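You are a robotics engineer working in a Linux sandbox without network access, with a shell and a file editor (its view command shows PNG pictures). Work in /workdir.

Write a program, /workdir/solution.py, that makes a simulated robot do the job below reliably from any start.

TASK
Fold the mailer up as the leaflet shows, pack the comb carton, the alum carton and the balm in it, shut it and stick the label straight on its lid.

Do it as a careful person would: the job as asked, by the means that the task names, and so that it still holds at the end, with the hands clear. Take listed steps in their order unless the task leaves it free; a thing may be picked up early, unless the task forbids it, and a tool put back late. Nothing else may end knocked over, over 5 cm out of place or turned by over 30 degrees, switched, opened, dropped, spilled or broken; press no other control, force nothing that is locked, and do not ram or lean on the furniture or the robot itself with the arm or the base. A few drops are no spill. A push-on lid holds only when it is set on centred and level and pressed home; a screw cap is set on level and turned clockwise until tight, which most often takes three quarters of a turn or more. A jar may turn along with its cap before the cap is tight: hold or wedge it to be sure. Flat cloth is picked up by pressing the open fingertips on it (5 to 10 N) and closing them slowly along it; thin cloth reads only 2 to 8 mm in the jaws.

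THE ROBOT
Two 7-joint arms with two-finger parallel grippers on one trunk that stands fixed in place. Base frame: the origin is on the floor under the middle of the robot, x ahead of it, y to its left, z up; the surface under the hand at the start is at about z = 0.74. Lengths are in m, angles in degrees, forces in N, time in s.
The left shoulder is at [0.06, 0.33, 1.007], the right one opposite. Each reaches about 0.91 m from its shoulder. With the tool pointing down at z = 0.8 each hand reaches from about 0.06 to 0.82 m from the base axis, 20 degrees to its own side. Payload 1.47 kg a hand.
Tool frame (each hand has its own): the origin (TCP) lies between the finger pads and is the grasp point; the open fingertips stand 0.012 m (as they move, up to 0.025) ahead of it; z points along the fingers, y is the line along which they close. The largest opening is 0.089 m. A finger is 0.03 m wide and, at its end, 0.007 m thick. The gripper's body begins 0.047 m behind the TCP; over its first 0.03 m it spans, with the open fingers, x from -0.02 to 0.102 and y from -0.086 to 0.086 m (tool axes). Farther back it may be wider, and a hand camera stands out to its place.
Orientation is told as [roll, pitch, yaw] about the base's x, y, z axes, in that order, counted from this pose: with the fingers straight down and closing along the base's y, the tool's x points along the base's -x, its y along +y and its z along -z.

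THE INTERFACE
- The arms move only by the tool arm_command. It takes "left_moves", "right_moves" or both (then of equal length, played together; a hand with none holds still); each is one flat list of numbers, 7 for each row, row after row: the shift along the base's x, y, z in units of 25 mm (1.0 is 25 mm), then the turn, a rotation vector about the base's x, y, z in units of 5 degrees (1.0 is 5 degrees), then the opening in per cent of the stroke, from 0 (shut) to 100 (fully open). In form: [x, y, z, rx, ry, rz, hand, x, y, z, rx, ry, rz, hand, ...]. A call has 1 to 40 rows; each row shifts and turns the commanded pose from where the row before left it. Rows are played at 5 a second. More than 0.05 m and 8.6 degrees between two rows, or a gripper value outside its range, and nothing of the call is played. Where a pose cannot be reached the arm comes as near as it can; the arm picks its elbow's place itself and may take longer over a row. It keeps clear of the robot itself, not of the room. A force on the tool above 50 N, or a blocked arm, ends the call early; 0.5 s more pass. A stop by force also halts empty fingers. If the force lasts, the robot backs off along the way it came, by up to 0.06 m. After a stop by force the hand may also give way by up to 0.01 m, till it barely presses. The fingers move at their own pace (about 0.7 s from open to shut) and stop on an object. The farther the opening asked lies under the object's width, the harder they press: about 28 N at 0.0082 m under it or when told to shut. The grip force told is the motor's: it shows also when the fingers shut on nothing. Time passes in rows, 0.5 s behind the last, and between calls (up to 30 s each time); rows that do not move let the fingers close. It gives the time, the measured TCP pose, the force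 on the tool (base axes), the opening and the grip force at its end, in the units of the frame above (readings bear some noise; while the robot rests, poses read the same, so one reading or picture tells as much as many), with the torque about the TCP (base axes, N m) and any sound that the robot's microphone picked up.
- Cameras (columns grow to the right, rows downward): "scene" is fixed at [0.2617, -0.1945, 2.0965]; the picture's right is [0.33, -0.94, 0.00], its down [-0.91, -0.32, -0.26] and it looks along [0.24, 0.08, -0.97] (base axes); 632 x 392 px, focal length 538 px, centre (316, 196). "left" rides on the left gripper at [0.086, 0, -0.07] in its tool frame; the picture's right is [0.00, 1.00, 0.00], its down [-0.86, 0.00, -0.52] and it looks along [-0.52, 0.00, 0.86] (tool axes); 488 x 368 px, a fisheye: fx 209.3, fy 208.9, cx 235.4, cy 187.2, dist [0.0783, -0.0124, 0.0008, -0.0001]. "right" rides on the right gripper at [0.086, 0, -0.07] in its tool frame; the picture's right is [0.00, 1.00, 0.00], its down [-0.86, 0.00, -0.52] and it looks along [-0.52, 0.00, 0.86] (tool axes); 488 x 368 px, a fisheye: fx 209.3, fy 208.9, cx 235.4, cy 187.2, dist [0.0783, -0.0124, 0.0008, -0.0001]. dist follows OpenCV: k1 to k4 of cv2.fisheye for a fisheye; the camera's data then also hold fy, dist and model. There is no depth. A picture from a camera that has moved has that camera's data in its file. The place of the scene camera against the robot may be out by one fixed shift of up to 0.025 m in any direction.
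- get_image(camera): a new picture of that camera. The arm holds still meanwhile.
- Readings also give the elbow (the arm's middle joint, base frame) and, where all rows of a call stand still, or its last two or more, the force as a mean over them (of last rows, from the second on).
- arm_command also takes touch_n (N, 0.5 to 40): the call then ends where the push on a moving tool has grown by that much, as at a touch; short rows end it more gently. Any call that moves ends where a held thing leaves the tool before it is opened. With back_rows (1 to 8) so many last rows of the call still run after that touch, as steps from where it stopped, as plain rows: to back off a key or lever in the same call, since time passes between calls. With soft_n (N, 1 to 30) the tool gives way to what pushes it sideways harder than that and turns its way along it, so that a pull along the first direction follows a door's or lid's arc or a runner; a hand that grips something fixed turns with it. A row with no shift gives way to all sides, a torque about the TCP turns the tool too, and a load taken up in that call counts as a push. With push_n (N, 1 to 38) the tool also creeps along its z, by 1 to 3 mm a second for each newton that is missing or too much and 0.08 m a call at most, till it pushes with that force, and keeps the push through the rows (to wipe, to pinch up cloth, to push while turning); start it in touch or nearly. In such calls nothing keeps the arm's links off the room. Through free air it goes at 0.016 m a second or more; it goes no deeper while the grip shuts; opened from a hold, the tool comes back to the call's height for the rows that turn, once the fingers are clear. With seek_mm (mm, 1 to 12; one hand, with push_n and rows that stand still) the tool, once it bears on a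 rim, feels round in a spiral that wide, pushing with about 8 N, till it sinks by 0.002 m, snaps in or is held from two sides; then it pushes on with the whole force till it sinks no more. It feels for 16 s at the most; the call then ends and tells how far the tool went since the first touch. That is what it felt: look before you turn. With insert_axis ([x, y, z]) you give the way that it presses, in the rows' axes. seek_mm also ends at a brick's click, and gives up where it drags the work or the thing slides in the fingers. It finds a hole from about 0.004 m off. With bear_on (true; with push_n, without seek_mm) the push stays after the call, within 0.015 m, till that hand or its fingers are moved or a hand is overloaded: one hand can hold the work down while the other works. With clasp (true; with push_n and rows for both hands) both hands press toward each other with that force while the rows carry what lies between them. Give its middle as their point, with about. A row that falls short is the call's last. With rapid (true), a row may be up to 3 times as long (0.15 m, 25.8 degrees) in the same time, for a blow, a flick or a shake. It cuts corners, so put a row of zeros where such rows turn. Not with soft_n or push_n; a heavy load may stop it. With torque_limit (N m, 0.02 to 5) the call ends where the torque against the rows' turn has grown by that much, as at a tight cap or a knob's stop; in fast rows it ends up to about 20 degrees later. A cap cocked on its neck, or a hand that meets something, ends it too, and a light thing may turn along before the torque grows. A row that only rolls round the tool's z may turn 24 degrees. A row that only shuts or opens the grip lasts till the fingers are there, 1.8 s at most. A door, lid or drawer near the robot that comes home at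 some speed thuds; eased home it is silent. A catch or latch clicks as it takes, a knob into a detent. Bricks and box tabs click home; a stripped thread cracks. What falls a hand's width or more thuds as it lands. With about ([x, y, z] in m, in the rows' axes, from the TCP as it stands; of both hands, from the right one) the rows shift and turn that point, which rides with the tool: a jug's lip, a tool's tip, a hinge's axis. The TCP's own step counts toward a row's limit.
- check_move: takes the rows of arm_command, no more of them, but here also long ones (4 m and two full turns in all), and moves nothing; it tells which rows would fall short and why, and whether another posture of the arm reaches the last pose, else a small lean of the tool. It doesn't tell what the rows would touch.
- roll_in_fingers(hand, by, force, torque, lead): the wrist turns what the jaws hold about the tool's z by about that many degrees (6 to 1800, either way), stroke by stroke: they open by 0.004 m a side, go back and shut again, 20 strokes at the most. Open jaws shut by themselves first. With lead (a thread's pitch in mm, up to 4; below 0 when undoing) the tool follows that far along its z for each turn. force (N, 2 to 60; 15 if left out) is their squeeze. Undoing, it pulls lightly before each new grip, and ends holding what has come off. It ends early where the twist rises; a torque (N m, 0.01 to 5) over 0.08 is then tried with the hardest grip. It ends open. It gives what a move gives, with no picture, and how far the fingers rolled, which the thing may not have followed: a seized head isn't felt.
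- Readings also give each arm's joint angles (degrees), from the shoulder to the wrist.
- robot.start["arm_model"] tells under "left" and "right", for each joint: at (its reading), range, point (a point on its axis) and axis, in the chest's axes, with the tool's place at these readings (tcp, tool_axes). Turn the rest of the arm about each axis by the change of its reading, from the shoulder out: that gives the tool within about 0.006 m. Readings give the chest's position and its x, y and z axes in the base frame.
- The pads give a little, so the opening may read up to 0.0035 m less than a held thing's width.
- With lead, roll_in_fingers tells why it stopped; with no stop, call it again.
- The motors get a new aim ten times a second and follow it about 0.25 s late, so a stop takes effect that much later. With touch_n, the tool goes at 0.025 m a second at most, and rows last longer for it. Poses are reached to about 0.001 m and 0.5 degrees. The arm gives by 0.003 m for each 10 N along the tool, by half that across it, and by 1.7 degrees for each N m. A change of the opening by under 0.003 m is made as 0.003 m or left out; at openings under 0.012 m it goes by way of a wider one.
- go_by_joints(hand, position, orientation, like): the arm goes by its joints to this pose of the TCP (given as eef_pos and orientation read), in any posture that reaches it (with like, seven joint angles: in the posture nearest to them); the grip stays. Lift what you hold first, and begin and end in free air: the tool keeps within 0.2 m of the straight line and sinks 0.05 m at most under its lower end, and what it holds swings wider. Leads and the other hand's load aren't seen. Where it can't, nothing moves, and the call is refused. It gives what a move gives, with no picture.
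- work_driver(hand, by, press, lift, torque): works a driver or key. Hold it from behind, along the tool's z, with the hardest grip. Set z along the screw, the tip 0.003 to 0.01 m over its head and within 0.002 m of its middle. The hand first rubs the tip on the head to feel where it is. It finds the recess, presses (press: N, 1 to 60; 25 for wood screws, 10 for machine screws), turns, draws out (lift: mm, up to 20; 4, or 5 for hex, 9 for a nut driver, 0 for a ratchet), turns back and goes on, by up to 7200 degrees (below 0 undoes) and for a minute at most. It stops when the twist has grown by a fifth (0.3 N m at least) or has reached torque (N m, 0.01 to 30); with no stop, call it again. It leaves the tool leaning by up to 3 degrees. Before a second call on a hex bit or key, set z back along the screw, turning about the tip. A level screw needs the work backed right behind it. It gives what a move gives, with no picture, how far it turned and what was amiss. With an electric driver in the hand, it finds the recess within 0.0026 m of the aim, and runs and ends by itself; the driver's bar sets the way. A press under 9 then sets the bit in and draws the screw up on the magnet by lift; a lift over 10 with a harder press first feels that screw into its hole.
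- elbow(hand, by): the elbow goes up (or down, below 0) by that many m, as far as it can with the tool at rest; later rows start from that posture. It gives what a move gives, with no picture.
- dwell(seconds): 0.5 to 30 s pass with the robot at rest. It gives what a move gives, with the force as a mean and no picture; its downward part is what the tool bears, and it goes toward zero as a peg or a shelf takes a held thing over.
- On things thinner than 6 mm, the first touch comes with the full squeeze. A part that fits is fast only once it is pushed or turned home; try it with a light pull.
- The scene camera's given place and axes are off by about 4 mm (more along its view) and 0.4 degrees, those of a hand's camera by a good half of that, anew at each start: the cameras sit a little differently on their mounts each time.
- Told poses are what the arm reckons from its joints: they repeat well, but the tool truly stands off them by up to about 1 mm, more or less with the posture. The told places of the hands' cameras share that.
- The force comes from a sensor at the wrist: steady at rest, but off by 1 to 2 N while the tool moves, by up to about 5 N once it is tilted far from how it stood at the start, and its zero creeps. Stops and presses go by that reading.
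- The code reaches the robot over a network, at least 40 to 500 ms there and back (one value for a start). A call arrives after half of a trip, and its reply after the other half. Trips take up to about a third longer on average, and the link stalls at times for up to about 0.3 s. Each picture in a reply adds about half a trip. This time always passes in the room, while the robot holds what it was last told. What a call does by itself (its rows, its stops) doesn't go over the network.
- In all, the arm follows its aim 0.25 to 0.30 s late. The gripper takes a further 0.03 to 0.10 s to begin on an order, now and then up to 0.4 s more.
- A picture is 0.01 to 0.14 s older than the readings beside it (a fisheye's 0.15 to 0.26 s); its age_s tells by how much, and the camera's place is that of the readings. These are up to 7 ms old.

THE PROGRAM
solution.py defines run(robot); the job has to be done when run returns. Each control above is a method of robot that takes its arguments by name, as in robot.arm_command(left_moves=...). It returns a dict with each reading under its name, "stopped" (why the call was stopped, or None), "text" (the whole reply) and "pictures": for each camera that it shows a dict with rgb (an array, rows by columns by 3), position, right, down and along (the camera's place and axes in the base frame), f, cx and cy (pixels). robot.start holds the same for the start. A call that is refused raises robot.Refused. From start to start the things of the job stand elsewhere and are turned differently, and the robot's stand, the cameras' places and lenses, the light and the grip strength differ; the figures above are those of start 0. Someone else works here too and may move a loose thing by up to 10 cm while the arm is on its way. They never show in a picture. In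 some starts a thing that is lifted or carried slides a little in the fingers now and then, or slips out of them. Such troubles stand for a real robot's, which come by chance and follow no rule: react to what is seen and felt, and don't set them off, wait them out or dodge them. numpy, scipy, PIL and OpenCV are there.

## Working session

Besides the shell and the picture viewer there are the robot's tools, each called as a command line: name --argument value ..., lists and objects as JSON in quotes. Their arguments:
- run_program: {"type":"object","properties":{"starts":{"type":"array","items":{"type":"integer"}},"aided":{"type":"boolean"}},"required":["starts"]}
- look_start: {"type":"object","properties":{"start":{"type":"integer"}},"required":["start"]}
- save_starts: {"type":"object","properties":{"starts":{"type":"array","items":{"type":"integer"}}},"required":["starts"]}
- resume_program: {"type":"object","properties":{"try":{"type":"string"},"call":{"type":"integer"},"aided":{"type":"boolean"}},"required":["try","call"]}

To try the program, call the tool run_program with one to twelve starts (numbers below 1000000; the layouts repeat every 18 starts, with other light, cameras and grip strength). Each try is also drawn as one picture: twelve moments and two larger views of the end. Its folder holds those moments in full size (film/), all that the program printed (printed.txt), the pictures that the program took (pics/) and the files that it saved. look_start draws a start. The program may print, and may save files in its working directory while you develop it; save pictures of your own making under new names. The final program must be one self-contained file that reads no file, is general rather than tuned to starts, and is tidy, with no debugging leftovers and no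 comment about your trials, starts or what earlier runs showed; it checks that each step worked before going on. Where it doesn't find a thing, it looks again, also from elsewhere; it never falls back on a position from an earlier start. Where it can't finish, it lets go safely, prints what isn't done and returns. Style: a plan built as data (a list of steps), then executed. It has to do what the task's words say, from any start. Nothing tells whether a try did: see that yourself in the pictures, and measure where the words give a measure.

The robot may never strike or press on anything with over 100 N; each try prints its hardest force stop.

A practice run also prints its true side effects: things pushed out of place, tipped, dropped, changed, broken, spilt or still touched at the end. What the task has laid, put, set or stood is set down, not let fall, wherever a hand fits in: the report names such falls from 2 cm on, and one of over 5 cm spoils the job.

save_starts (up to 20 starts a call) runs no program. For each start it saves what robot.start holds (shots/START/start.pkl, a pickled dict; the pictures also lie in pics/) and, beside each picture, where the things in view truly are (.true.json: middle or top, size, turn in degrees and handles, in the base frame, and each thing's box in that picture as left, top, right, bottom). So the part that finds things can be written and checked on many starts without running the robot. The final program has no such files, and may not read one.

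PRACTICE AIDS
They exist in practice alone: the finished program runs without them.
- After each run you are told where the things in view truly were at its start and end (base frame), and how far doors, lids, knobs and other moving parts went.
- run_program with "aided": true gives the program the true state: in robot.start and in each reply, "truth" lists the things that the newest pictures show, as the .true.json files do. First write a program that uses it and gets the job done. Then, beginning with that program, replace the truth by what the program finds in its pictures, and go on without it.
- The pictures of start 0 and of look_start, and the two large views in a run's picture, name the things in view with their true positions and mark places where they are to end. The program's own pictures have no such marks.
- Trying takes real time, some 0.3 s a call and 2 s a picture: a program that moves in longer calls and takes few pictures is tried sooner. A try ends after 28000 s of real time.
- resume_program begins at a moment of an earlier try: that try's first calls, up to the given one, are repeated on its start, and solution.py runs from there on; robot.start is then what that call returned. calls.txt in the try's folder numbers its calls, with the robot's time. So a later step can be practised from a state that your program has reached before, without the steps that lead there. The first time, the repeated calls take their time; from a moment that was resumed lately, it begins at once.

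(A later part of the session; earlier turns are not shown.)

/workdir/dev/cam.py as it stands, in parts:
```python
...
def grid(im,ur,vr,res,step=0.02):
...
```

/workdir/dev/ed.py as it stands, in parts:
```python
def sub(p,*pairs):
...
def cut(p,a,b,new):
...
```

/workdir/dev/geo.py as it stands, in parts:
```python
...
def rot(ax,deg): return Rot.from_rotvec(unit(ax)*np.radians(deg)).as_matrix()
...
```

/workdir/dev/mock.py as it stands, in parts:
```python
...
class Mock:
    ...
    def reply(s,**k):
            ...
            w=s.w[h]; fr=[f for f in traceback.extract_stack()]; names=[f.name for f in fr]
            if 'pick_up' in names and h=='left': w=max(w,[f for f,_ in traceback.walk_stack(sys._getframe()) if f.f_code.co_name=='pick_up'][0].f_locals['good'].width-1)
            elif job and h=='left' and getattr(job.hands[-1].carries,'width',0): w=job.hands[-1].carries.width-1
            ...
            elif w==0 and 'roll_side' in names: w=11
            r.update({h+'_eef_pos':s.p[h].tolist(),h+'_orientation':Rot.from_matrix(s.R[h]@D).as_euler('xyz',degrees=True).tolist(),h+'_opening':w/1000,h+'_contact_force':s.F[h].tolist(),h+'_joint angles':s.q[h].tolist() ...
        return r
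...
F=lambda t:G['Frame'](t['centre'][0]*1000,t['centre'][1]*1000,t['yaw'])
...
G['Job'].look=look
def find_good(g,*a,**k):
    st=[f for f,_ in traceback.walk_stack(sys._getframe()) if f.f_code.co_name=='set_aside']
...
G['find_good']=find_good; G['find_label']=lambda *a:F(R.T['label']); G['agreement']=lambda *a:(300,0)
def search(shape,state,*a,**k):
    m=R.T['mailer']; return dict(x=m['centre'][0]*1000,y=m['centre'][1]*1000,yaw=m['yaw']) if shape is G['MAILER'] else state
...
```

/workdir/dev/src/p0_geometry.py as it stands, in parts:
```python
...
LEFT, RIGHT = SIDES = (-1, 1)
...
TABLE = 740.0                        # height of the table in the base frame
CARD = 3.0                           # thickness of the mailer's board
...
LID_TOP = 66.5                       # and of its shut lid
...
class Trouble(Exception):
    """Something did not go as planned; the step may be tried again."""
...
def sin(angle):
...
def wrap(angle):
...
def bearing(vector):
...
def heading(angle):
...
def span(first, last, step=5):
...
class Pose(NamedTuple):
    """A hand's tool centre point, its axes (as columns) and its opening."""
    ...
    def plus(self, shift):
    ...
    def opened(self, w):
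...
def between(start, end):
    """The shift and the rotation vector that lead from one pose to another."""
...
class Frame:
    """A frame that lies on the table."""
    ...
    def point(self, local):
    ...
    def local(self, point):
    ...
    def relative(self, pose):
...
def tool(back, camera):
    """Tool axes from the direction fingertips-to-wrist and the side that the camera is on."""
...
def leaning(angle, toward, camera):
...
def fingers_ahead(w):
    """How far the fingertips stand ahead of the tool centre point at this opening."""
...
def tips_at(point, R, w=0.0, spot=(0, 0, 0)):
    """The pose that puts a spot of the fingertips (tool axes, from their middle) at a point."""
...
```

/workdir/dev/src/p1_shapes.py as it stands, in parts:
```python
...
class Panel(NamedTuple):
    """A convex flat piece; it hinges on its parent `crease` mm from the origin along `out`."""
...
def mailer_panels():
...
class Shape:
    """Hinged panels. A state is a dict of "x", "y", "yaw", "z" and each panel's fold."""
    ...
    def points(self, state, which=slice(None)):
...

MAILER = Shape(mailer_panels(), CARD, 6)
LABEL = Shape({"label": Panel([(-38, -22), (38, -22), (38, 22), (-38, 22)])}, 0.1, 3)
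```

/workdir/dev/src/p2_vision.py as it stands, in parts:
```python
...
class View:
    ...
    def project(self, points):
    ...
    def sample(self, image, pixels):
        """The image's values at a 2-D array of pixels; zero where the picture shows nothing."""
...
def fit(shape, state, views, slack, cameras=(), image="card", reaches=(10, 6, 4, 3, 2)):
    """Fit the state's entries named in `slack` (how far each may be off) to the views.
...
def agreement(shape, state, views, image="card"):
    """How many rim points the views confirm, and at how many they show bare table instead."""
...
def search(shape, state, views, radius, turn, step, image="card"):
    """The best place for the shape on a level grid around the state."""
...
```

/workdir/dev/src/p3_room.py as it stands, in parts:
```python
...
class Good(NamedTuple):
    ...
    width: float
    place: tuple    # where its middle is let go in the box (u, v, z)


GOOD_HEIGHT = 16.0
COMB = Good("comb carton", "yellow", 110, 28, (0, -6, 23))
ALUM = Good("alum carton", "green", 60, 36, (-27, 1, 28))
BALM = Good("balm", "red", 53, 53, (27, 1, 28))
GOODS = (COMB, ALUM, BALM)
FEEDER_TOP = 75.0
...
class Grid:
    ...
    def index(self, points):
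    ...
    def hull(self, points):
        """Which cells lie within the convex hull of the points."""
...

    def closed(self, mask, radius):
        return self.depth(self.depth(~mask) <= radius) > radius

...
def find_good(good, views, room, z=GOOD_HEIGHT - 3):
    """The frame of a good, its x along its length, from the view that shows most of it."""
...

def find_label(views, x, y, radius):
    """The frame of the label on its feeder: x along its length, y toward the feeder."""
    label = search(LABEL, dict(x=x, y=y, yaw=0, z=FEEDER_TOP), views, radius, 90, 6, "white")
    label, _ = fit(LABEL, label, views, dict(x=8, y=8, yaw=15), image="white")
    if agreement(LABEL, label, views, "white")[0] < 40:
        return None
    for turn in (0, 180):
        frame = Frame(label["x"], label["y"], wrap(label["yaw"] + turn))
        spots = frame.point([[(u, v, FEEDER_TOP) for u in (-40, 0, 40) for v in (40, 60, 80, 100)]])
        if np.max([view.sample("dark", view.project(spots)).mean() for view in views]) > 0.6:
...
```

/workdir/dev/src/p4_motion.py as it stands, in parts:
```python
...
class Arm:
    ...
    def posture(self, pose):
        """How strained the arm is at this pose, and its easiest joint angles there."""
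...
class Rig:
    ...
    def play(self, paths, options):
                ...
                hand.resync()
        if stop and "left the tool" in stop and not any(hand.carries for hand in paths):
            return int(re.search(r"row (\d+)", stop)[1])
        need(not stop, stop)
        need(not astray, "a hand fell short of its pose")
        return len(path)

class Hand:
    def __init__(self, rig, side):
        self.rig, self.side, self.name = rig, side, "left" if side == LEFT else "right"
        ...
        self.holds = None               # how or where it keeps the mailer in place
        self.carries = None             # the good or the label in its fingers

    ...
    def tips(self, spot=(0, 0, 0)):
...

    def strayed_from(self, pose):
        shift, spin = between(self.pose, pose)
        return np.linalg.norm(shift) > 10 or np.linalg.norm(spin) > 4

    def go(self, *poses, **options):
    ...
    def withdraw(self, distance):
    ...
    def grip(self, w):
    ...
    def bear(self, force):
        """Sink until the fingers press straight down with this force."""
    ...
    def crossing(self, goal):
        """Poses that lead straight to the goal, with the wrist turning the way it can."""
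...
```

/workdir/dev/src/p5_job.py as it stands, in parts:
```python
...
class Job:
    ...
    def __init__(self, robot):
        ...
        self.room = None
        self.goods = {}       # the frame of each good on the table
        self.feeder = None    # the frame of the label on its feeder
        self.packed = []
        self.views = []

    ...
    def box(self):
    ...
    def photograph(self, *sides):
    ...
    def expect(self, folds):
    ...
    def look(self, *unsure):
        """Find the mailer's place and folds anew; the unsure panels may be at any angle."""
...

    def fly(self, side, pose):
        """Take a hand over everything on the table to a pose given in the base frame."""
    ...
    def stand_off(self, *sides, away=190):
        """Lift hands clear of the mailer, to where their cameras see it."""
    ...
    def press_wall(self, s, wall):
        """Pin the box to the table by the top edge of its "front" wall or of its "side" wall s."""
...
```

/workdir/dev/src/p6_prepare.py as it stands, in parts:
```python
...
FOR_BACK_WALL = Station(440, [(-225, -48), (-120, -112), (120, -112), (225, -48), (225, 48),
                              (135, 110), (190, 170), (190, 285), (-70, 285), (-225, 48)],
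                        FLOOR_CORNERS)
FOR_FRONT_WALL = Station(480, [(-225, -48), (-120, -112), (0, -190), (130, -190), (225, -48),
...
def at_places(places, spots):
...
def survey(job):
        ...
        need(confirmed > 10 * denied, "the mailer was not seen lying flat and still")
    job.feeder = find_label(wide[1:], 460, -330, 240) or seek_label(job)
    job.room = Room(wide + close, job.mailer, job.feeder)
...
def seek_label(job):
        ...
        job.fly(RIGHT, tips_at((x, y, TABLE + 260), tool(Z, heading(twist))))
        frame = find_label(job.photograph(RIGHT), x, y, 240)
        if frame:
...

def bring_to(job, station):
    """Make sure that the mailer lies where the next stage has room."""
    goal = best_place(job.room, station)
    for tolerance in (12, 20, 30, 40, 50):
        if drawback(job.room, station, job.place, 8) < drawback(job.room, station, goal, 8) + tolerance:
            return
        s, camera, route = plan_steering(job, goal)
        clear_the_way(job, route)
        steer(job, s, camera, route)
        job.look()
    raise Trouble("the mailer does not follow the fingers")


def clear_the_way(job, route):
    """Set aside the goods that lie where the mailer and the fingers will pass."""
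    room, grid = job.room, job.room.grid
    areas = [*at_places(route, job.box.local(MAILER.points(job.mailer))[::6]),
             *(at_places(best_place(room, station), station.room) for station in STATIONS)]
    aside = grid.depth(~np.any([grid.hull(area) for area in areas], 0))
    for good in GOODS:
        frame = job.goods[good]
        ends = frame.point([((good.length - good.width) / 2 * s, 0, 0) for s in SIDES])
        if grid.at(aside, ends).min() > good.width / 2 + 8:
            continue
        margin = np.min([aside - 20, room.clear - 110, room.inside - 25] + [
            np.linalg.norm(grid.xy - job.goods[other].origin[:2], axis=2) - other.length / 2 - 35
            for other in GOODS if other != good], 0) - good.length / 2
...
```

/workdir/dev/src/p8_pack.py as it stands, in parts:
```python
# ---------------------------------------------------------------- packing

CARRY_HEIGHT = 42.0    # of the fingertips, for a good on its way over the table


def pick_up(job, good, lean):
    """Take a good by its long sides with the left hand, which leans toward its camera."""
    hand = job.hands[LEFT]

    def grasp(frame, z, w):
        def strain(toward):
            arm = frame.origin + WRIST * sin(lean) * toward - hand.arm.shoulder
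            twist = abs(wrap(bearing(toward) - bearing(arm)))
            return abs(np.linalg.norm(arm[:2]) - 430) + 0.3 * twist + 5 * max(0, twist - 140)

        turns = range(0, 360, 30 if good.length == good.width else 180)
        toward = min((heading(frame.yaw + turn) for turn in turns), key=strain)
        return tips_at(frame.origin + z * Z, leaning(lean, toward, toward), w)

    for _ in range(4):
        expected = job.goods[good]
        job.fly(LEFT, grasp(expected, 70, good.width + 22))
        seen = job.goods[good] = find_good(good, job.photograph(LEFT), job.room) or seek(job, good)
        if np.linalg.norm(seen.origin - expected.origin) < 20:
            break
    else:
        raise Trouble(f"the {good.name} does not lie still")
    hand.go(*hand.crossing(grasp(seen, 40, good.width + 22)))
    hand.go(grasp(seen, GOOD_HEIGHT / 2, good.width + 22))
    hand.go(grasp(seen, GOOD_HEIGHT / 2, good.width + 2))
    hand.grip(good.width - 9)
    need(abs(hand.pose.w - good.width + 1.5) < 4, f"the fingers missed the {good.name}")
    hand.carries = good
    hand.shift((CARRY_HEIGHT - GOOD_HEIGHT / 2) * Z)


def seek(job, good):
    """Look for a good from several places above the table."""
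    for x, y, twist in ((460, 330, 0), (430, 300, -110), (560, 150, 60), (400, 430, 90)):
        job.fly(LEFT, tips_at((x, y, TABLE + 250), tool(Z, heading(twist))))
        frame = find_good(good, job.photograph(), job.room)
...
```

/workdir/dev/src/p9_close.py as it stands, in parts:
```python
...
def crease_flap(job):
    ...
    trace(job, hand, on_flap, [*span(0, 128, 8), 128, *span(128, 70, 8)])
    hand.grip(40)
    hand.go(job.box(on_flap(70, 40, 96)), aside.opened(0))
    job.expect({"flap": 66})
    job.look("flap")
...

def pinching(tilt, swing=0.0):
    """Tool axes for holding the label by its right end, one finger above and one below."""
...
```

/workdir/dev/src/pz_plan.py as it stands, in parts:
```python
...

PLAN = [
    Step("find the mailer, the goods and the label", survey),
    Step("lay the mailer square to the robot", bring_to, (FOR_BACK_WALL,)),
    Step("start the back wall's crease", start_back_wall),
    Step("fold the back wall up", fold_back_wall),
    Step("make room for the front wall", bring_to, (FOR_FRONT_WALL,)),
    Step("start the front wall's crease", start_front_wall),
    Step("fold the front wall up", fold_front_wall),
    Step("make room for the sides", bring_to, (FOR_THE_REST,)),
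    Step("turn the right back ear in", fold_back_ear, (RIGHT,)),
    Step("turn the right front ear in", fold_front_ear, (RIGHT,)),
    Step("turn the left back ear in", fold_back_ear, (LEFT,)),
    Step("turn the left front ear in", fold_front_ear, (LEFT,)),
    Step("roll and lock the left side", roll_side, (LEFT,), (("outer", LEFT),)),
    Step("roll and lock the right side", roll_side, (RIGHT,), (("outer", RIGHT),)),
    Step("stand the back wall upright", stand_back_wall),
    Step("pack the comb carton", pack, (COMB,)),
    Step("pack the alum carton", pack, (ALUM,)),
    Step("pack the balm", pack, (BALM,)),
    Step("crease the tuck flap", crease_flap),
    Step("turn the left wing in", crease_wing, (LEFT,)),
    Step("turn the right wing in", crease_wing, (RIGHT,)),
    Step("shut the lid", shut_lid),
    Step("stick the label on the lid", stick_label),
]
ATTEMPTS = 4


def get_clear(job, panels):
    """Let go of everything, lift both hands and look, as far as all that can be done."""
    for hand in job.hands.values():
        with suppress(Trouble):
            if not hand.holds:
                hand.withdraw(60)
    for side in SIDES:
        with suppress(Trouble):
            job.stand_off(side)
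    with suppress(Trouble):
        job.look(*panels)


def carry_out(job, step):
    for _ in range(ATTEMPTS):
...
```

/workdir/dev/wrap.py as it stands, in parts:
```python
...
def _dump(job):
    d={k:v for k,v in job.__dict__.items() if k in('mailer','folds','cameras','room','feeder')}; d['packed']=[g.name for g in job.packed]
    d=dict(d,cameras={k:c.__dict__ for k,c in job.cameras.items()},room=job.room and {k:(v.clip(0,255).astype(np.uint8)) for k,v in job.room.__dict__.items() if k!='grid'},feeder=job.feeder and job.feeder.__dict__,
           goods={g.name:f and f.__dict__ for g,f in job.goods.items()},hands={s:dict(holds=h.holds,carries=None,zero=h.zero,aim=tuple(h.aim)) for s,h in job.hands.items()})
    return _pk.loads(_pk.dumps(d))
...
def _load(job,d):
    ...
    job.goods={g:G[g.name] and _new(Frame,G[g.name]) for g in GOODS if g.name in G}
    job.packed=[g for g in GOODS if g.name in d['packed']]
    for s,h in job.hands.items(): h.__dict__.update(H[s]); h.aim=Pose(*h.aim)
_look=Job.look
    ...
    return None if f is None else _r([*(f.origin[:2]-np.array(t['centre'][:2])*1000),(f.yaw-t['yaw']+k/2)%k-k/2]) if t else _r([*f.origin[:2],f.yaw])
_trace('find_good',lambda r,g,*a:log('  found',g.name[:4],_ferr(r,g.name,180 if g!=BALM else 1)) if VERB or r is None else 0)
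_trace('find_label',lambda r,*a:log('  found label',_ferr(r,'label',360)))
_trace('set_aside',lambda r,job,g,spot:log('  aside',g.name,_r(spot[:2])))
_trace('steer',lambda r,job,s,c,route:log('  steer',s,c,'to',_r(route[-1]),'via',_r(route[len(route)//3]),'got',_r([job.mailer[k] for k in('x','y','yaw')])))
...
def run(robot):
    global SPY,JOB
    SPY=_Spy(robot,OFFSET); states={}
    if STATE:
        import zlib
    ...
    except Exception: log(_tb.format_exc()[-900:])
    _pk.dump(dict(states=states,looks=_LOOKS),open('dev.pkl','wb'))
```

```bash
cd /workdir/dev; cp -r src old/src_ctx7; cat > /tmp/e.py <<'E'
from ed import *
sub('p4_motion.py','''        if stop and "left the tool" in stop and not any(hand.carries for hand in paths):
            return int(re.search(r"row (\\d+)", stop)[1])
        need(not stop, stop)
''','''        if stop and "left the tool" in stop:
            need(not any(hand.carries for hand in paths), "the load slipped from the fingers")
            return int(re.search(r"row (\\d+)", stop)[1])
        need(not stop or "touch_n" in options, stop)
''',
'self.carries = None             # the good or the label in its fingers','self.carries = None             # the pose in which it took what it carries',
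'''class Hand:
''','''def clearance(pose, points):
    """How far a hand that comes along its fingers to this pose stays from the points."""
    x, y, z = ((points - pose.p) @ pose.R - fingers_ahead(pose.w) * Z).T
    parts = ((-15, 15, pose.w / 2 + 11, 0),         # fingers: from x, to x, half width, depth
             (-18, 18, 50 + 0.38 * pose.w, 50),     # their linkage
             (-28, 112, 52, 62), (-57, 0, 30, 105))    # the body and what it bears
    return min(np.max([x0 - x, x - x1, abs(y) - half, z + depth], 0).min()
               for x0, x1, half, depth in parts)


class Hand:
''')
sub('p1_shapes.py','''MAILER = Shape(mailer_panels(), CARD, 6)
LABEL = Shape({"label": Panel([(-38, -22), (38, -22), (38, 22), (-38, 22)])}, 0.1, 3)
''','''def label_shape(out=X, crease=0.0):
    return Shape({"label": Panel([(-38, -22), (38, -22), (38, 22), (-38, 22)], None, out, crease)}, 0.1, 3)


MAILER = Shape(mailer_panels(), CARD, 6)
''') if 0 else 0
s=open('/workdir/dev/src/p1_shapes.py').read()
s=s.replace('''MAILER = Shape(mailer_panels(), CARD, 6)
LABEL = Shape({"label": Panel([(-38, -22), (38, -22), (38, 22), (-38, 22)])}, 0.1, 3)
''','''MAILER = Shape(mailer_panels(), CARD, 6)
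LABEL_OUTLINE = [(-38, -22), (38, -22), (38, 22), (-38, 22)]
LABEL = Shape({"label": Panel(LABEL_OUTLINE)}, 0.1, 3)
'''); open('/workdir/dev/src/p1_shapes.py','w').write(s)
sub('p3_room.py','''    place: tuple    # where its middle is let go in the box (u, v, z)
''','''    place: tuple    # where its middle is let go in the box (u, v, z)

    def top(self, frame):
        """Points all over its top, when it lies in this frame."""
        return frame.point([(u, v, GOOD_HEIGHT) for u in span(-self.length, self.length, 14) / 2
                            for v in span(-self.width, self.width, 14) / 2])
''',
'''    def closed(self, mask, radius):''','''    def distance_from(self, outlines):
        return self.depth(~np.any([self.hull(outline) for outline in outlines], 0))

    def closed(self, mask, radius):''',
'''def find_label(views, x, y, radius):
    """The frame of the label on its feeder: x along its length, y toward the feeder."""
    label = search(LABEL, dict(x=x, y=y, yaw=0, z=FEEDER_TOP), views, radius, 90, 6, "white")
    label, _ = fit(LABEL, label, views, dict(x=8, y=8, yaw=15), image="white")
    if agreement(LABEL, label, views, "white")[0] < 40:
        return None
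    for turn in (0, 180):
        frame = Frame(label["x"], label["y"], wrap(label["yaw"] + turn))
''','''def find_label(views, near, radius, turn, shape=LABEL, **state):
    """The frame of the label, x along its length, if it is seen near this frame."""
    state.update(x=near.origin[0], y=near.origin[1], yaw=near.yaw)
    state = search(shape, state, views, radius, turn, 6 if radius > 50 else 3, "white")
    slack = dict(x=8, y=8, yaw=15, **{"label": 8, "z": 2} if "label" in state else {})
    state, _ = fit(shape, state, views, slack, image="white")
    if agreement(shape, state, views, "white")[0] < 40:
        return None
    return Frame(state["x"], state["y"], state["yaw"])


def find_feeder(views, x, y, radius):
    """The frame of the label on its feeder, y pointing toward the feeder."""
    label = find_label(views, Frame(x, y, 0), radius, 90, z=FEEDER_TOP)
    for turn in (0, 180) if label else ():
        frame = Frame(*label.origin[:2], wrap(label.yaw + turn))
''')
sub('p5_job.py','''        self.goods = {}       # the frame of each good on the table
        self.feeder = None    # the frame of the label on its feeder
        self.packed = []
''','''        self.goods = {}       # the frame of each good that is not packed yet
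        self.feeder = None    # the frame of the label on its feeder
        self.lifted = set()   # the names of the things that have been on their way to the box
''',
'''    def fly(self, side, pose):''','''    def sight_goods(self):
        """Note where the latest pictures show the goods, and tell which ones they show."""
        seen = {good: find_good(good, self.views, self.room) for good in self.goods}
        seen = {good: frame for good, frame in seen.items() if frame}
        self.goods.update(seen)
        return seen

    def fly(self, side, pose):''',
'''            hand.grip(40)
        elif''','''            hand.grip(40)
            self.expect({"front": 90 if self.folds.get(("outer", LEFT), 0) > 70 else 74})
        elif''')
sub('p6_prepare.py','find_label(wide[1:]','find_feeder(wide[1:]','seek_label','seek_feeder','frame = find_label(job.photograph','frame = find_feeder(job.photograph')
cut('p6_prepare.py','def bring_to',None,'''def bring_to(job, station):
    """Make sure that the mailer lies where the next stage has room."""
    goal = best_place(job.room, station)
    for tolerance in (12, 20, 30, 40, 50):
        if drawback(job.room, station, job.place, 8) < drawback(job.room, station, goal, 8) + tolerance:
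            return clear_the_way(job, [job.place])
        s, camera, route = plan_steering(job, goal)
        clear_the_way(job, route)
        steer(job, s, camera, route)
        job.look()
    raise Trouble("the mailer does not follow the fingers")


def clear_the_way(job, route):
    """Set aside the goods that lie where the mailer and the fingers will pass."""
    room = job.room
    aside = room.grid.distance_from([
        *at_places(route, job.box.local(MAILER.points(job.mailer))[::6]),
        *(at_places(best_place(room, station), station.room) for station in STATIONS)])
    job.sight_goods()
    for good in GOODS:
        if room.grid.at(aside, good.top(job.goods[good])).min() < 5:
            set_aside(job, good, aside)


''')
open('/workdir/dev/src/p8_pack.py','w').write('''# ---------------------------------------------------------------- packing

CARRY_HEIGHT = 42.0    # of the fingertips, for a good on its way over the table


def best_grasp(job, good, leans):
    """The left hand's best pose for taking a good by its long sides, and the room that it lacks.

    A positive lean takes the wrist toward the side that the camera is on.
    """
    hand, frame, options = job.hands[LEFT], job.goods[good], []
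    things = np.vstack([MAILER.points(job.mailer),
                        *(other.top(job.goods[other]) for other in job.goods if other != good)])
    things = np.vstack([things[things[:, 2] > TABLE + 5], [0, 0, 0]])
    for lean in leans:
        for angle in range(0, 360, 30) if good == BALM else (frame.yaw, frame.yaw + 180):
            pose = tips_at(frame.origin + max(8, 4 + 15 * sin(abs(lean))) * Z,
                           leaning(lean, heading(angle), heading(angle)), good.width + 18)
            body = pose.p + np.array([(112, 0, -60), (0, 70, -60), (0, -70, -60)]) @ pose.R.T
            lack = max(0, -clearance(pose, things))
            cost = (2 * lack + hand.arm.posture(pose)[0] + np.linalg.norm(between(hand.aim, pose)[1]) / 100
                    + max(0, 10 - job.room.grid.at(job.room.clear, body).min()) / 2)
            options.append((cost, pose, lack))
    return min(options, key=lambda option: option[0])[1:]


def pick_up(job, good, leans):
    hand = job.hands[LEFT]
    grasp, lack = best_grasp(job, good, leans)
    for _ in range(5):
        job.fly(LEFT, grasp.plus(62 * Z))
        job.photograph(LEFT)
        if good not in job.sight_goods():
            job.goods[good] = seek(job, good)
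        grasp, lack = best_grasp(job, good, leans)
        if not hand.strayed_from(grasp.plus(62 * Z), 20, 15):
            break
    else:
        raise Trouble(f"the {good.name} does not lie still")
    need(lack < 6, f"there is no room for the fingers beside the {good.name}")
    hand.go(grasp.plus(40 * Z), grasp.plus(15 * Z))
    hand.go(grasp, touch_n=10)
    need(not hand.strayed_from(grasp, 4), f"the fingers did not get down beside the {good.name}")
    hand.go(grasp.opened(good.width + 2).plus(Z))
    hand.grip(0)
    need(abs(hand.pose.w - good.width + 1.5) < 4, f"the fingers missed the {good.name}")
    hand.carries = hand.aim
    hand.shift((CARRY_HEIGHT - GOOD_HEIGHT / 2) * Z)


def set_down(hand, pose):
    """Lower a good to the pose, or until it stands on something, and let go of it."""
    hand.go(pose.plus(20 * Z), step=18)
    hand.go(pose, touch_n=8)
    need(hand.pose.w > 10, "the load slipped from the fingers")
    hand.carries = None
    hand.grip(hand.pose.w + 7)


def seek(job, good):
    """Look for a good from several places above the table."""
    for x, y, twist in ((460, 330, 0), (430, 300, -110), (560, 150, 60), (400, 430, 90)):
        job.fly(LEFT, tips_at((x, y, TABLE + 250), tool(Z, heading(twist))))
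        frame = find_good(good, job.photograph(), job.room)
        if frame:
            return frame
    raise Trouble(f"the {good.name} is nowhere to be seen")


def set_aside(job, good, aside):
    """Move a good to the nearest free spot that lies some way `aside`, as that map tells."""
    hand, room, xy = job.hands[LEFT], job.room, job.room.grid.xy
    pick_up(job, good, (10, -25))
    start = job.goods[good].origin[:2]
    margin = np.min([aside - 20, room.clear - 110, room.inside - 25] + [
        np.linalg.norm(xy - frame.origin[:2], axis=2) - other.length / 2 - 35
        for other, frame in job.goods.items() if other != good], 0) - good.length / 2
    reach = np.linalg.norm(xy - hand.arm.shoulder[:2], axis=2)
    cost = (np.linalg.norm(xy - start, axis=2)
            + 20 * ((-margin).clip(0) + (abs(reach - 440) - 130).clip(0)))
    shift = np.array([*(xy.reshape(-1, 2)[cost.argmin()] - start), 0])
    hand.shift(shift, step=25)
    set_down(hand, hand.carries.plus(shift - Z))
    job.goods[good] = Frame(*(start + shift[:2]), job.goods[good].yaw)
    hand.shift(70 * Z)


def lies_in_box(job, good):
    """Whether the latest pictures show the good's colour within the box."""
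    spots = job.box.point([[(u, v, 25) for u in range(-70, 71, 2)] for v in range(-38, 39, 2)])
    area = 4 * max(view.sample(good.colour, view.project(spots)).sum() for view in job.views)
    tr('inbox', good.name, round(area / good.length / good.width, 2))
    return area > 0.2 * good.length * good.width


def pack(job, good):
    """Set a good down in the box: the comb on its floor, the others on the comb."""
    hand, lengthwise = job.hands[LEFT], good == COMB
    lean, (u, v, z) = 0 if lengthwise else 15, good.place
    R, lane = (tool(Z, -X), -30) if lengthwise else (leaning(lean, -Y, -Y), -15)

    def at(*point):
        return job.box(tips_at(point, R, good.width)).opened(0)

    if good.name in job.lifted and good not in job.sight_goods() and lies_in_box(job, good):
        del job.goods[good]
        return
    if best_grasp(job, good, [lean])[1] > 3:
        set_aside(job, good, job.room.grid.distance_from([at_places(job.place, FOR_THE_REST.room)]))
    if lengthwise:
        job.press_wall(RIGHT, "side")    # the hand's knuckles will lean on the lid
    else:
        job.stand_off(RIGHT)
    pick_up(job, good, [lean])
    job.lifted.add(good.name)
    hand.shift(job.box.R @ (min(0, -260 - job.box.local(hand.aim.p)[0]), 0, 0))
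    hand.go(*hand.crossing(at(-260, lane, CARRY_HEIGHT)), at(-250, lane, 60))
    job.look()
    way_in = [at(-170, lane, 90), at(u, lane, 90), at(u, v, 84), at(u, v + 3 * lengthwise, 60)]
    hand.go(*way_in, step=18)
    set_down(hand, at(u, v + 3 * lengthwise, z))
    hand.go(*(pose.opened(hand.aim.w) for pose in way_in[:0:-1]), step=20)
    job.photograph(LEFT)
    need(lies_in_box(job, good), f"the {good.name} is not in the box")
    del job.goods[good]


''')
sub('p4_motion.py','''    def strayed_from(self, pose):
        shift, spin = between(self.pose, pose)
        return np.linalg.norm(shift) > 10 or np.linalg.norm(spin) > 4''','''    def strayed_from(self, pose, distance=10, angle=4):
        shift, spin = between(self.pose, pose)
        return np.linalg.norm(shift) > distance or np.linalg.norm(spin) > angle''')
cut('p9_close.py','def pinching',None,'''LABEL_U = 19.0                       # where the label's middle goes on the lid
PINCH = np.array([25.0, -18.0, 0])   # where the fingertips hold it, in its own frame


def pinching(back, z, tilt, swing, w=0.0):
    """A pose for holding the label by its right end, one finger above it and one below."""
    return tips_at(PINCH + back * heading(-swing) + z * Z,
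                   rot(Z, -swing) @ leaning(90 - tilt, X, -Y), w)


def take_label(job):
    """Pinch the label's overhang and draw it off the feeder."""
    hand = job.hands[RIGHT]

    def at(back, z, tilt, swing):
        return job.feeder(pinching(back, z, tilt, swing, 22))

    def strain(grasp):
        return max(3, *(hand.arm.posture(at(back, 78, *grasp))[0] for back in (0, 35)))

    for _ in range(3):
        tilt, swing = min(((20, 0), (8, 0), (20, 15), (20, 30), (20, 45)), key=strain)
        job.fly(RIGHT, at(85, 140, 60, swing))
        job.feeder = find_feeder(job.photograph(RIGHT), *job.feeder.origin[:2], 110) or seek_feeder(job)
        if not hand.strayed_from(at(85, 140, 60, swing), 20, 10):
            break
    tr('label grasp', tilt, swing)
    hand.go(at(35, 83, tilt, swing), at(23, 78, tilt, swing))
    hand.go(at(0, 76.5, tilt, swing), step=10)
    hand.grip(0)
    taken = hand.aim
    hand.shift(job.feeder.R @ (0, -15, 5), step=3)
    hand.shift(job.feeder.R @ (0, -25, 10), step=5)
    hand.shift(50 * Z)
    hand.carries = taken


def label_place(job):
    return Frame(*job.box.point(LABEL_U * X)[:2], job.box.yaw)


def label_on_lid(job):
    """The label's frame, if the latest pictures show it lying on the lid."""
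    return find_label(job.views, label_place(job), 36, 45, z=LID_TOP)


def lay_label(job):
    """Lay the label's far end on the lid, press it there and let go."""
    hand, presser, R = job.hands[RIGHT], job.hands[LEFT], leaning(11, -X, -Y)
    if not hand.carries:
        if "label" in job.lifted and label_on_lid(job):
            return
        take_label(job)
    job.lifted.add("label")
    swing = -bearing(-job.feeder.relative(hand.carries).R[:, 2])
    out, above = -heading(-swing), label_place(job)
    job.fly(RIGHT, above(pinching(0, LID_TOP + 60, 25, swing)))
    job.fly(LEFT, job.box(tips_at((-30, -20, 190), leaning(30, -X, -Y))))
    job.look()
    drooping = Shape({"label": Panel(LABEL_OUTLINE, None, out, out @ PINCH + 5)}, 0.1, 3)
    held = find_label(job.views[:1], above, 15, 30, drooping, z=LID_TOP + 60, label=-27)
    hand.carries = None
    need(held, "the label is not in the fingers")
    tr('held', _r(above.local(held.origin), 1), round(held.yaw - above.yaw, 1))

    def at(ahead, z):
        return label_place(job)(held.relative(above(pinching(-ahead, LID_TOP + z, 25, swing))))

    hand.go(at(8, 38), at(8, 38), step=10)
    hand.go(at(8, 32), at(3.5, 22), at(0.5, 11.5), step=3)
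    presser.go(job.box(tips_at((-2, 0, 90), R)))
    presser.go(job.box(tips_at((-2, 0, LID_TOP + 3), R)), step=6)
    presser.bear(6)
    hand.go(*[hand.aim.plus(2 * Z).opened(6)] * 3)
    hand.shift(job.box.R @ (-30 * out + 2 * Z), step=3)
    hand.shift(job.box.R @ (60, 0, 50))
    presser.shift(20 * Z)


def press_label(job):
    """Press the whole label down, and see that it lies straight."""
    job.stand_off(RIGHT)
    if job.box.local(job.hands[LEFT].tips())[2] > 120:
        job.fly(LEFT, job.box(tips_at((0, 0, 100), tool(Z, -Y))))
    for u, v in ((0, 0), (17, 0), (31, 8), (31, -8), (-31, 0)):
        dab(job, job.hands[LEFT], (LABEL_U + u, v), tool(Z, -Y), 6)
    job.stand_off(LEFT)
    job.look()
    label = label_on_lid(job)
    need(label, "the label is not on the lid")
    tr('stuck', _r(job.box.local(label.origin), 1), round(label.yaw - job.box.yaw, 1))
    need(abs(wrap(label.yaw - job.box.yaw)) < 8, "the label lies askew")


''')
cut('pz_plan.py','PLAN = [','def carry_out','''PLAN = [
    Step("find the mailer, the goods and the label", survey),
    Step("lay the mailer square to the robot", bring_to, (FOR_BACK_WALL,)),
    Step("start the back wall's crease", start_back_wall, (), ("back",)),
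    Step("fold the back wall up", fold_back_wall, (), ("back",)),
    Step("make room for the front wall", bring_to, (FOR_FRONT_WALL,)),
    Step("start the front wall's crease", start_front_wall, (), ("back", "front")),
    Step("fold the front wall up", fold_front_wall, (), ("front",)),
    Step("make room for the sides", bring_to, (FOR_THE_REST,)),
    Step("turn the right back ear in", fold_back_ear, (RIGHT,), (("back ear", RIGHT),)),
    Step("turn the right front ear in", fold_front_ear, (RIGHT,), (("front ear", RIGHT),)),
    Step("turn the left back ear in", fold_back_ear, (LEFT,), (("back ear", LEFT),)),
    Step("turn the left front ear in", fold_front_ear, (LEFT,), (("front ear", LEFT),)),
    Step("roll and lock the left side", roll_side, (LEFT,), (("outer", LEFT),)),
    Step("roll and lock the right side", roll_side, (RIGHT,), (("outer", RIGHT),)),
    Step("stand the back wall upright", stand_back_wall, (), ("back",)),
    Step("pack the comb carton", pack, (COMB,)),
    Step("pack the alum carton", pack, (ALUM,)),
    Step("pack the balm", pack, (BALM,)),
    Step("crease the tuck flap", crease_flap, (), ("flap",)),
    Step("turn the left wing in", crease_wing, (LEFT,)),
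    Step("turn the right wing in", crease_wing, (RIGHT,)),
    Step("shut the lid", shut_lid, (), ("lid",)),
    Step("lay the label on the lid", lay_label),
    Step("press the label down", press_label),
]
ATTEMPTS = 4


def put_back(job):
    """Set a good that is still in the fingers down where it was taken."""
    hand = job.hands[LEFT]
    if hand.carries and hand.pose.w > 10:
        job.fly(LEFT, hand.carries.plus(40 * Z))
        set_down(hand, hand.carries)
    hand.carries = None


def get_clear(job, panels):
    """Let go of everything, lift both hands and look, as far as all that can be done."""
    with suppress(Trouble):
        put_back(job)
    for hand in job.hands.values():
        with suppress(Trouble):
            if not hand.holds and hand.tips()[2] < TABLE + 200:
                hand.withdraw(60)
    if job.mailer:
        for side in SIDES:
            with suppress(Trouble):
                job.stand_off(side)
        with suppress(Trouble):
            job.look(*panels)


''')
s=open('/workdir/dev/wrap.py').read()
s=s.replace("d['packed']=[g.name for g in job.packed]","d['lifted']=set(job.lifted)").replace("    job.packed=[g for g in GOODS if g.name in d['packed']]\n","    job.lifted=set(d.get('lifted',()))\n    for g in GOODS:\n        if g.name in d.get('packed',()): job.goods.pop(g)\n")
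s=s.replace("carries=None,","carries=h.carries and tuple(h.carries),").replace("h.aim=Pose(*h.aim)","h.aim=Pose(*h.aim); h.carries=h.carries and Pose(*h.carries)")
s=s.replace("if VERB or r is None else 0","if VERB else 0").replace("_trace('find_label'","_trace('find_feeder'").replace("lambda r,job,g,spot:log('  aside',g.name,_r(spot[:2]))","lambda r,job,g,a:log('  aside',g.name,_r(job.goods[g].origin[:2]))")
open('/workdir/dev/wrap.py','w').write(s)
E
python /tmp/e.py 2>&1 || (cd /workdir/dev && PYTHONPATH=. python /tmp/e.py); ./mk; ls mock_extra.py; cat geo.py | head -60
```

```text
Traceback (most recent call last):
  File "/tmp/e.py", line 1, in <module>
    from ed import *
ModuleNotFoundError: No module named 'ed'
"""offline geometry: gripper, mailer, arm"""
import numpy as np, cv2, pickle
from scipy.spatial import cKDTree, ConvexHull
from scipy.spatial.transform import Rotation as Rot
def unit(v): v=np.array(v,float); return v/np.linalg.norm(v)
def rot(ax,deg): return Rot.from_rotvec(unit(ax)*np.radians(deg)).as_matrix()
def tipz_mm(w):
    c=(w/2+26-35)/55; return 59.1+55*np.sqrt(1-c*c)+61-150
def box(x,y,z): return np.array([[a,b,c] for a in x for b in y for c in z],float)
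def prism(yz,hx): return np.array([[s*hx,y,z] for y,z in yz for s in (-1,1)],float)
def cyl(r,z0,z1): return np.array([[r*np.cos(a),r*np.sin(a),z] for a in np.arange(12)*np.pi/6 for z in (z0,z1)])
def gripper(w):
    h=w/2; zt=tipz_mm(w); q=np.arccos((h-9)/55)-np.arctan2(42.039,35.465)
    e=np.array([35,-91])+54*np.array([np.cos(q+0.436),np.sin(q+0.436)])
    P={}
    for s,n in ((1,'+'),(-1,'-')):
        m=np.array([1,s,1])
        P['tip'+n]=box((-15,15),(h,h+7),(zt-11,zt))*m
        P['pad'+n]=box((-15,15),(h,h+13),(zt-42,zt-11))*m
        P['link'+n]=prism([(h+1,zt-42),(h+13,zt-42),(h+31,zt-58),(e[0]+2,e[1]+2),(e[0],e[1]-8),(35,-91),(14,-76)],12)*m
    P['body']=np.vstack([box((-21,21),(-51,51),(-47,)),box((-28,28),(-52,52),(-85,)),box((-36,36),(-44,44),(-148,))])
    P['cam']=box((-15,15),(-15,15),(-26,0))@rot([0,1,0],-31).T+[86,0,-70]
    P['stalk']=np.vstack([box((33,35),(-6,6),(-128,-116)),box((88,90),(-6,6),(-92,-80))])
    P['bbox']=box((-57,-30),(-13,13),(-120,-80))
    P['flange']=cyl(40,-150,-290)
    return P
def surf(V,step=4):
    H=ConvexHull(V,qhull_options='QJ'); out=[]
    for a,b,c in V[H.simplices]:
        n=int(max(np.linalg.norm(b-a),np.linalg.norm(c-a),np.linalg.norm(c-b))/step)+1
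        i,j=np.meshgrid(np.arange(n+1),np.arange(n+1)); k=i+j<=n
        out.append(a+np.outer(i[k]/n,b-a)+np.outer(j[k]/n,c-a))
    P=np.vstack(out); _,ix=np.unique(np.round(P/step*1.5),axis=0,return_index=True)
    return np.vstack([V,P[ix]])
_C={}
def cloud(w):
    w=int(round(w))
    if w not in _C:
        G=gripper(w); S=[surf(v,3 if k[:3] in('tip','pad') else 6) for k,v in G.items()]
        _C[w]=(np.vstack(S),np.concatenate([[k]*len(s) for k,s in zip(G,S)]))
    return _C[w]
def mir(p): return [(-u,v) for u,v in p]
EAR=[(80,47),(116,47),(118.5,50),(118.5,92),(95,107),(80,107)]
WING=[(72.2,112),(90,115),(103,122),(116,133),(128,148),(128,167),(72.2,187)]
PANELS={'floor':(None,None,None,[(-83.2,-43.5),(83.2,-43.5),(83.2,43.5),(-83.2,43.5)]),
 'fw':('floor',(0,-43.5),(-1,0),[(-80,-43.5),(80,-43.5),(80,-110),(-80,-110)]),
 'bw':('floor',(0,43.5),(1,0),[(-80,43.5),(80,43.5),(80,108.6),(-80,108.6)]),
 'l':('bw',(0,108.6),(1,0),[(-73,108.6),(73,108.6),(73,193),(-73,193)]),
 'tf':('l',(0,192.1),(1,0),[(-68,192.1),(68,192.1),(68,236),(62,248),(50,253),(-50,253),(-62,248),(-68,236)])}
for s,n in ((1,'r'),(-1,'l')):
    f=lambda p,t=1:[(s*u,t*v) for u,v in p]
    PANELS[n+'fe']=('fw',(s*80,0),(0,-s),f(EAR,-1)); PANELS[n+'be']=('bw',(s*80,0),(0,-s),f(EAR))
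    PANELS[n+'lw']=('l',(s*72.2,0),(0,-s),f(WING))
    PANELS[n+'ow']=('floor',(s*83.2,0),(0,-s),f([(83.2,-45),(148.2,-45),(148.2,45),(83.2,45)]))
    PANELS[n+'wt']=(n+'ow',(s*148.2,0),(0,-s),f([(148.2,-41.5),(155.2,-41.5),(155.2,41.5),(148.2,41.5)]))
    PANELS[n+'iw']=(n+'wt',(s*155.2,0),(0,-s),f([(155.2,-41.5),(218.5,-38.3),(218.5,38.3),(155.2,41.5)]))
def frames(A):
    F={}
    for n,(par,o,ax,poly) in PANELS.items():
        if par is None: F[n]=(np.eye(3),np.zeros(3)); continuels: cannot access 'mock_extra.py': No such file or directory
```

```bash
cd /workdir/dev; python - <<'E'
s=open('mock.py').read()
a=s.index("            if 'pick_up' in names"); b=s.index("            r.update({h+'_eef_pos'")
s=s[:a]+"""            fs=[f for f,_ in traceback.walk_stack(sys._getframe()) if f.f_code.co_name in('pick_up','pack','set_aside')]
            if fs and h=='left' and w==0 and (job.hands[-1].carries or 'grip' in names and 'pick_up' in names): w=fs[0].f_locals['good'].width-1
            elif w==0 and ('grip_front_wall' in names or 'crease_flap' in names): w=2.5
            elif w==0 and ('roll_side' in names or 'crease_wing' in names): w=9.5
"""+s[b:]
a=s.index("def find_good"); b=s.index("def search")
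s=s[:a]+"""def find_good(g,*a,**k): return G['JOB'].goods.get(g) or F(R.T[g.name])
G['find_good']=find_good; G['find_feeder']=lambda *a:F(R.T['label']); G['find_label']=lambda v,near,*a,**k:near; G['agreement']=lambda *a:(300,0)
G['Hand'].bear=lambda s,f:None; G['lies_in_box']=lambda *a:True; G['pk']=G['tr']=lambda *a:0
"""+s[b:]
open('mock.py','w').write(s)
E
./mk; time python mock.py 17 2>&1 | cut -c1-900
```

```text
#17 calls 457 pics 142 rows 1497 stations [440,0] [490,0] [465,0] ; aside balm [420,274] ; steer 1 1 to [440,0,-90] via [442,3,-87] got [440,0,-90] ; steer -1 -1 to [490,0,-90] via [445,0,-90] got [490,0,-90] ; steer 1 1 to [465,0,-90] via [478,0,-90] got [465,0,-90] ; END 457 t 299 max err
      fold_front_wall/trace/play r IK j7=51, let_go/withdraw/play l hits front=3
real	1m12.435s
user	1m11.714s
sys	0m0.720s
```

```bash
cd /workdir/runs; for d in 0[0-5]*; do echo -n "$d $(stat -c '%y' $d/calls.txt 2>/dev/null | cut -c9-19) n=$(wc -l < $d/calls.txt) | "; done | fold -w 200; echo; ls 059*; nproc; free -g | head -2
```

```text
002_start2  n= | 003_start1 01 00:00:00 n=21 | 004_start17 01 00:00:00 n=25 | 005_start17 01 00:00:00 n=24 | 006_start17 01 00:00:00 n=18 | 007_start17 01 00:00:00 n=18 | 008_start17 01 00:00:00 n=19 
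| 009_start17 01 00:00:00 n=18 | 010_start17 01 00:00:00 n=32 | 011_start17 01 00:00:00 n=33 | 012_start17 01 00:00:00 n=74 | 013_start12 01 00:00:00 n=43 | 014_start17 01 00:00:00 n=37 | 015_start17 
01 00:00:00 n=20 | 016_start17 01 00:00:00 n=19 | 017_start17 01 00:00:00 n=15 | 018_start17 01 00:00:00 n=19 | 019_start17 01 00:00:00 n=38 | 020_start17 01 00:00:00 n=35 | 021_start17 01 00:00:00 n=
43 | 022_start17 01 00:00:00 n=44 | 023_start17 01 00:00:00 n=40 | 024_start17 01 00:00:00 n=56 | 025_start17 01 00:00:00 n=67 | 026_start17 01 00:00:00 n=93 | 027_start17 01 00:00:00 n=109 | 028_star
t17 01 00:00:00 n=113 | 029_start17 01 00:00:00 n=117 | 030_start17 01 00:00:00 n=132 | 031_start17 01 00:00:00 n=100 | 032_start17 01 00:00:00 n=124 | 033_start17 01 00:00:00 n=203 | 034_start17 01 0
0:00:00 n=272 | 035_start17 01 00:00:00 n=295 | 036_start17 01 00:00:00 n=347 | 037_start17 01 00:00:00 n=371 | 038_start17 01 00:00:00 n=358 | 039_start17 01 00:00:00 n=369 | 040_start17 01 00:00:00 
n=369 | 041_start17 01 00:00:00 n=396 | 042_start17 01 00:00:00 n=411 | 043_start1  n= | 043_start15  n= | 043_start3  n= | 044_start17 01 00:00:00 n=19 | 045_start17 01 00:00:00 n=145 | 046_start17 0
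1 00:00:00 n=276 | 046_start3 01 00:00:00 n=97 | 047_start17 01 00:00:00 n=266 | 048_start17 01 00:00:00 n=282 | 049_start17 01 00:00:00 n=185 | 049_start3 01 00:00:00 n=83 | 050_start3 01 00:00:00 n=
105 | 051_start17 01 00:00:00 n=235 | 051_start3 01 00:00:00 n=186 | 052_start17 01 00:00:00 n=323 | 052_start3 01 00:00:00 n=97 | 053_start17 01 00:00:00 n=342 | 054_start17 01 00:00:00 n=458 | 055_s
tart17 01 00:00:00 n=458 | 056_start17 01 00:00:00 n=498 | 057_start17 01 00:00:00 n=590 | 058_start17 01 00:00:00 n=872 | 059_start17 01 00:00:00 n=903 | 
calls.txt
dev.pkl
film
film.png
log.txt
pics
printed.txt
solution.py
2
               total        used        free      shared  buff/cache   available
Mem:               3           0           3           0           0           3bash: 002_start2/calls.txt: No such file or directory
bash: 043_start1/calls.txt: No such file or directory
bash: 043_start15/calls.txt: No such file or directory
bash: 043_start3/calls.txt: No such file or directory
```

```bash
cd /workdir/dev; python - <<'E'
s=open('wrap.py').read()
s=s.replace("    SPY=_Spy(robot,OFFSET); states={}\n","    SPY=_Spy(robot,OFFSET); states={}; T0=_time.time()\n")
s=s.replace("    _pk.dump(dict(states","    log('wall',_time.strftime('%H:%M',_time.gmtime(T0)),_time.strftime('%H:%M',_time.gmtime()),'cpu',round(_time.process_time()))\n    _pk.dump(dict(states")
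open('wrap.py','w').write(s)
E
./mk tries=3
```

```text
(no output)
```

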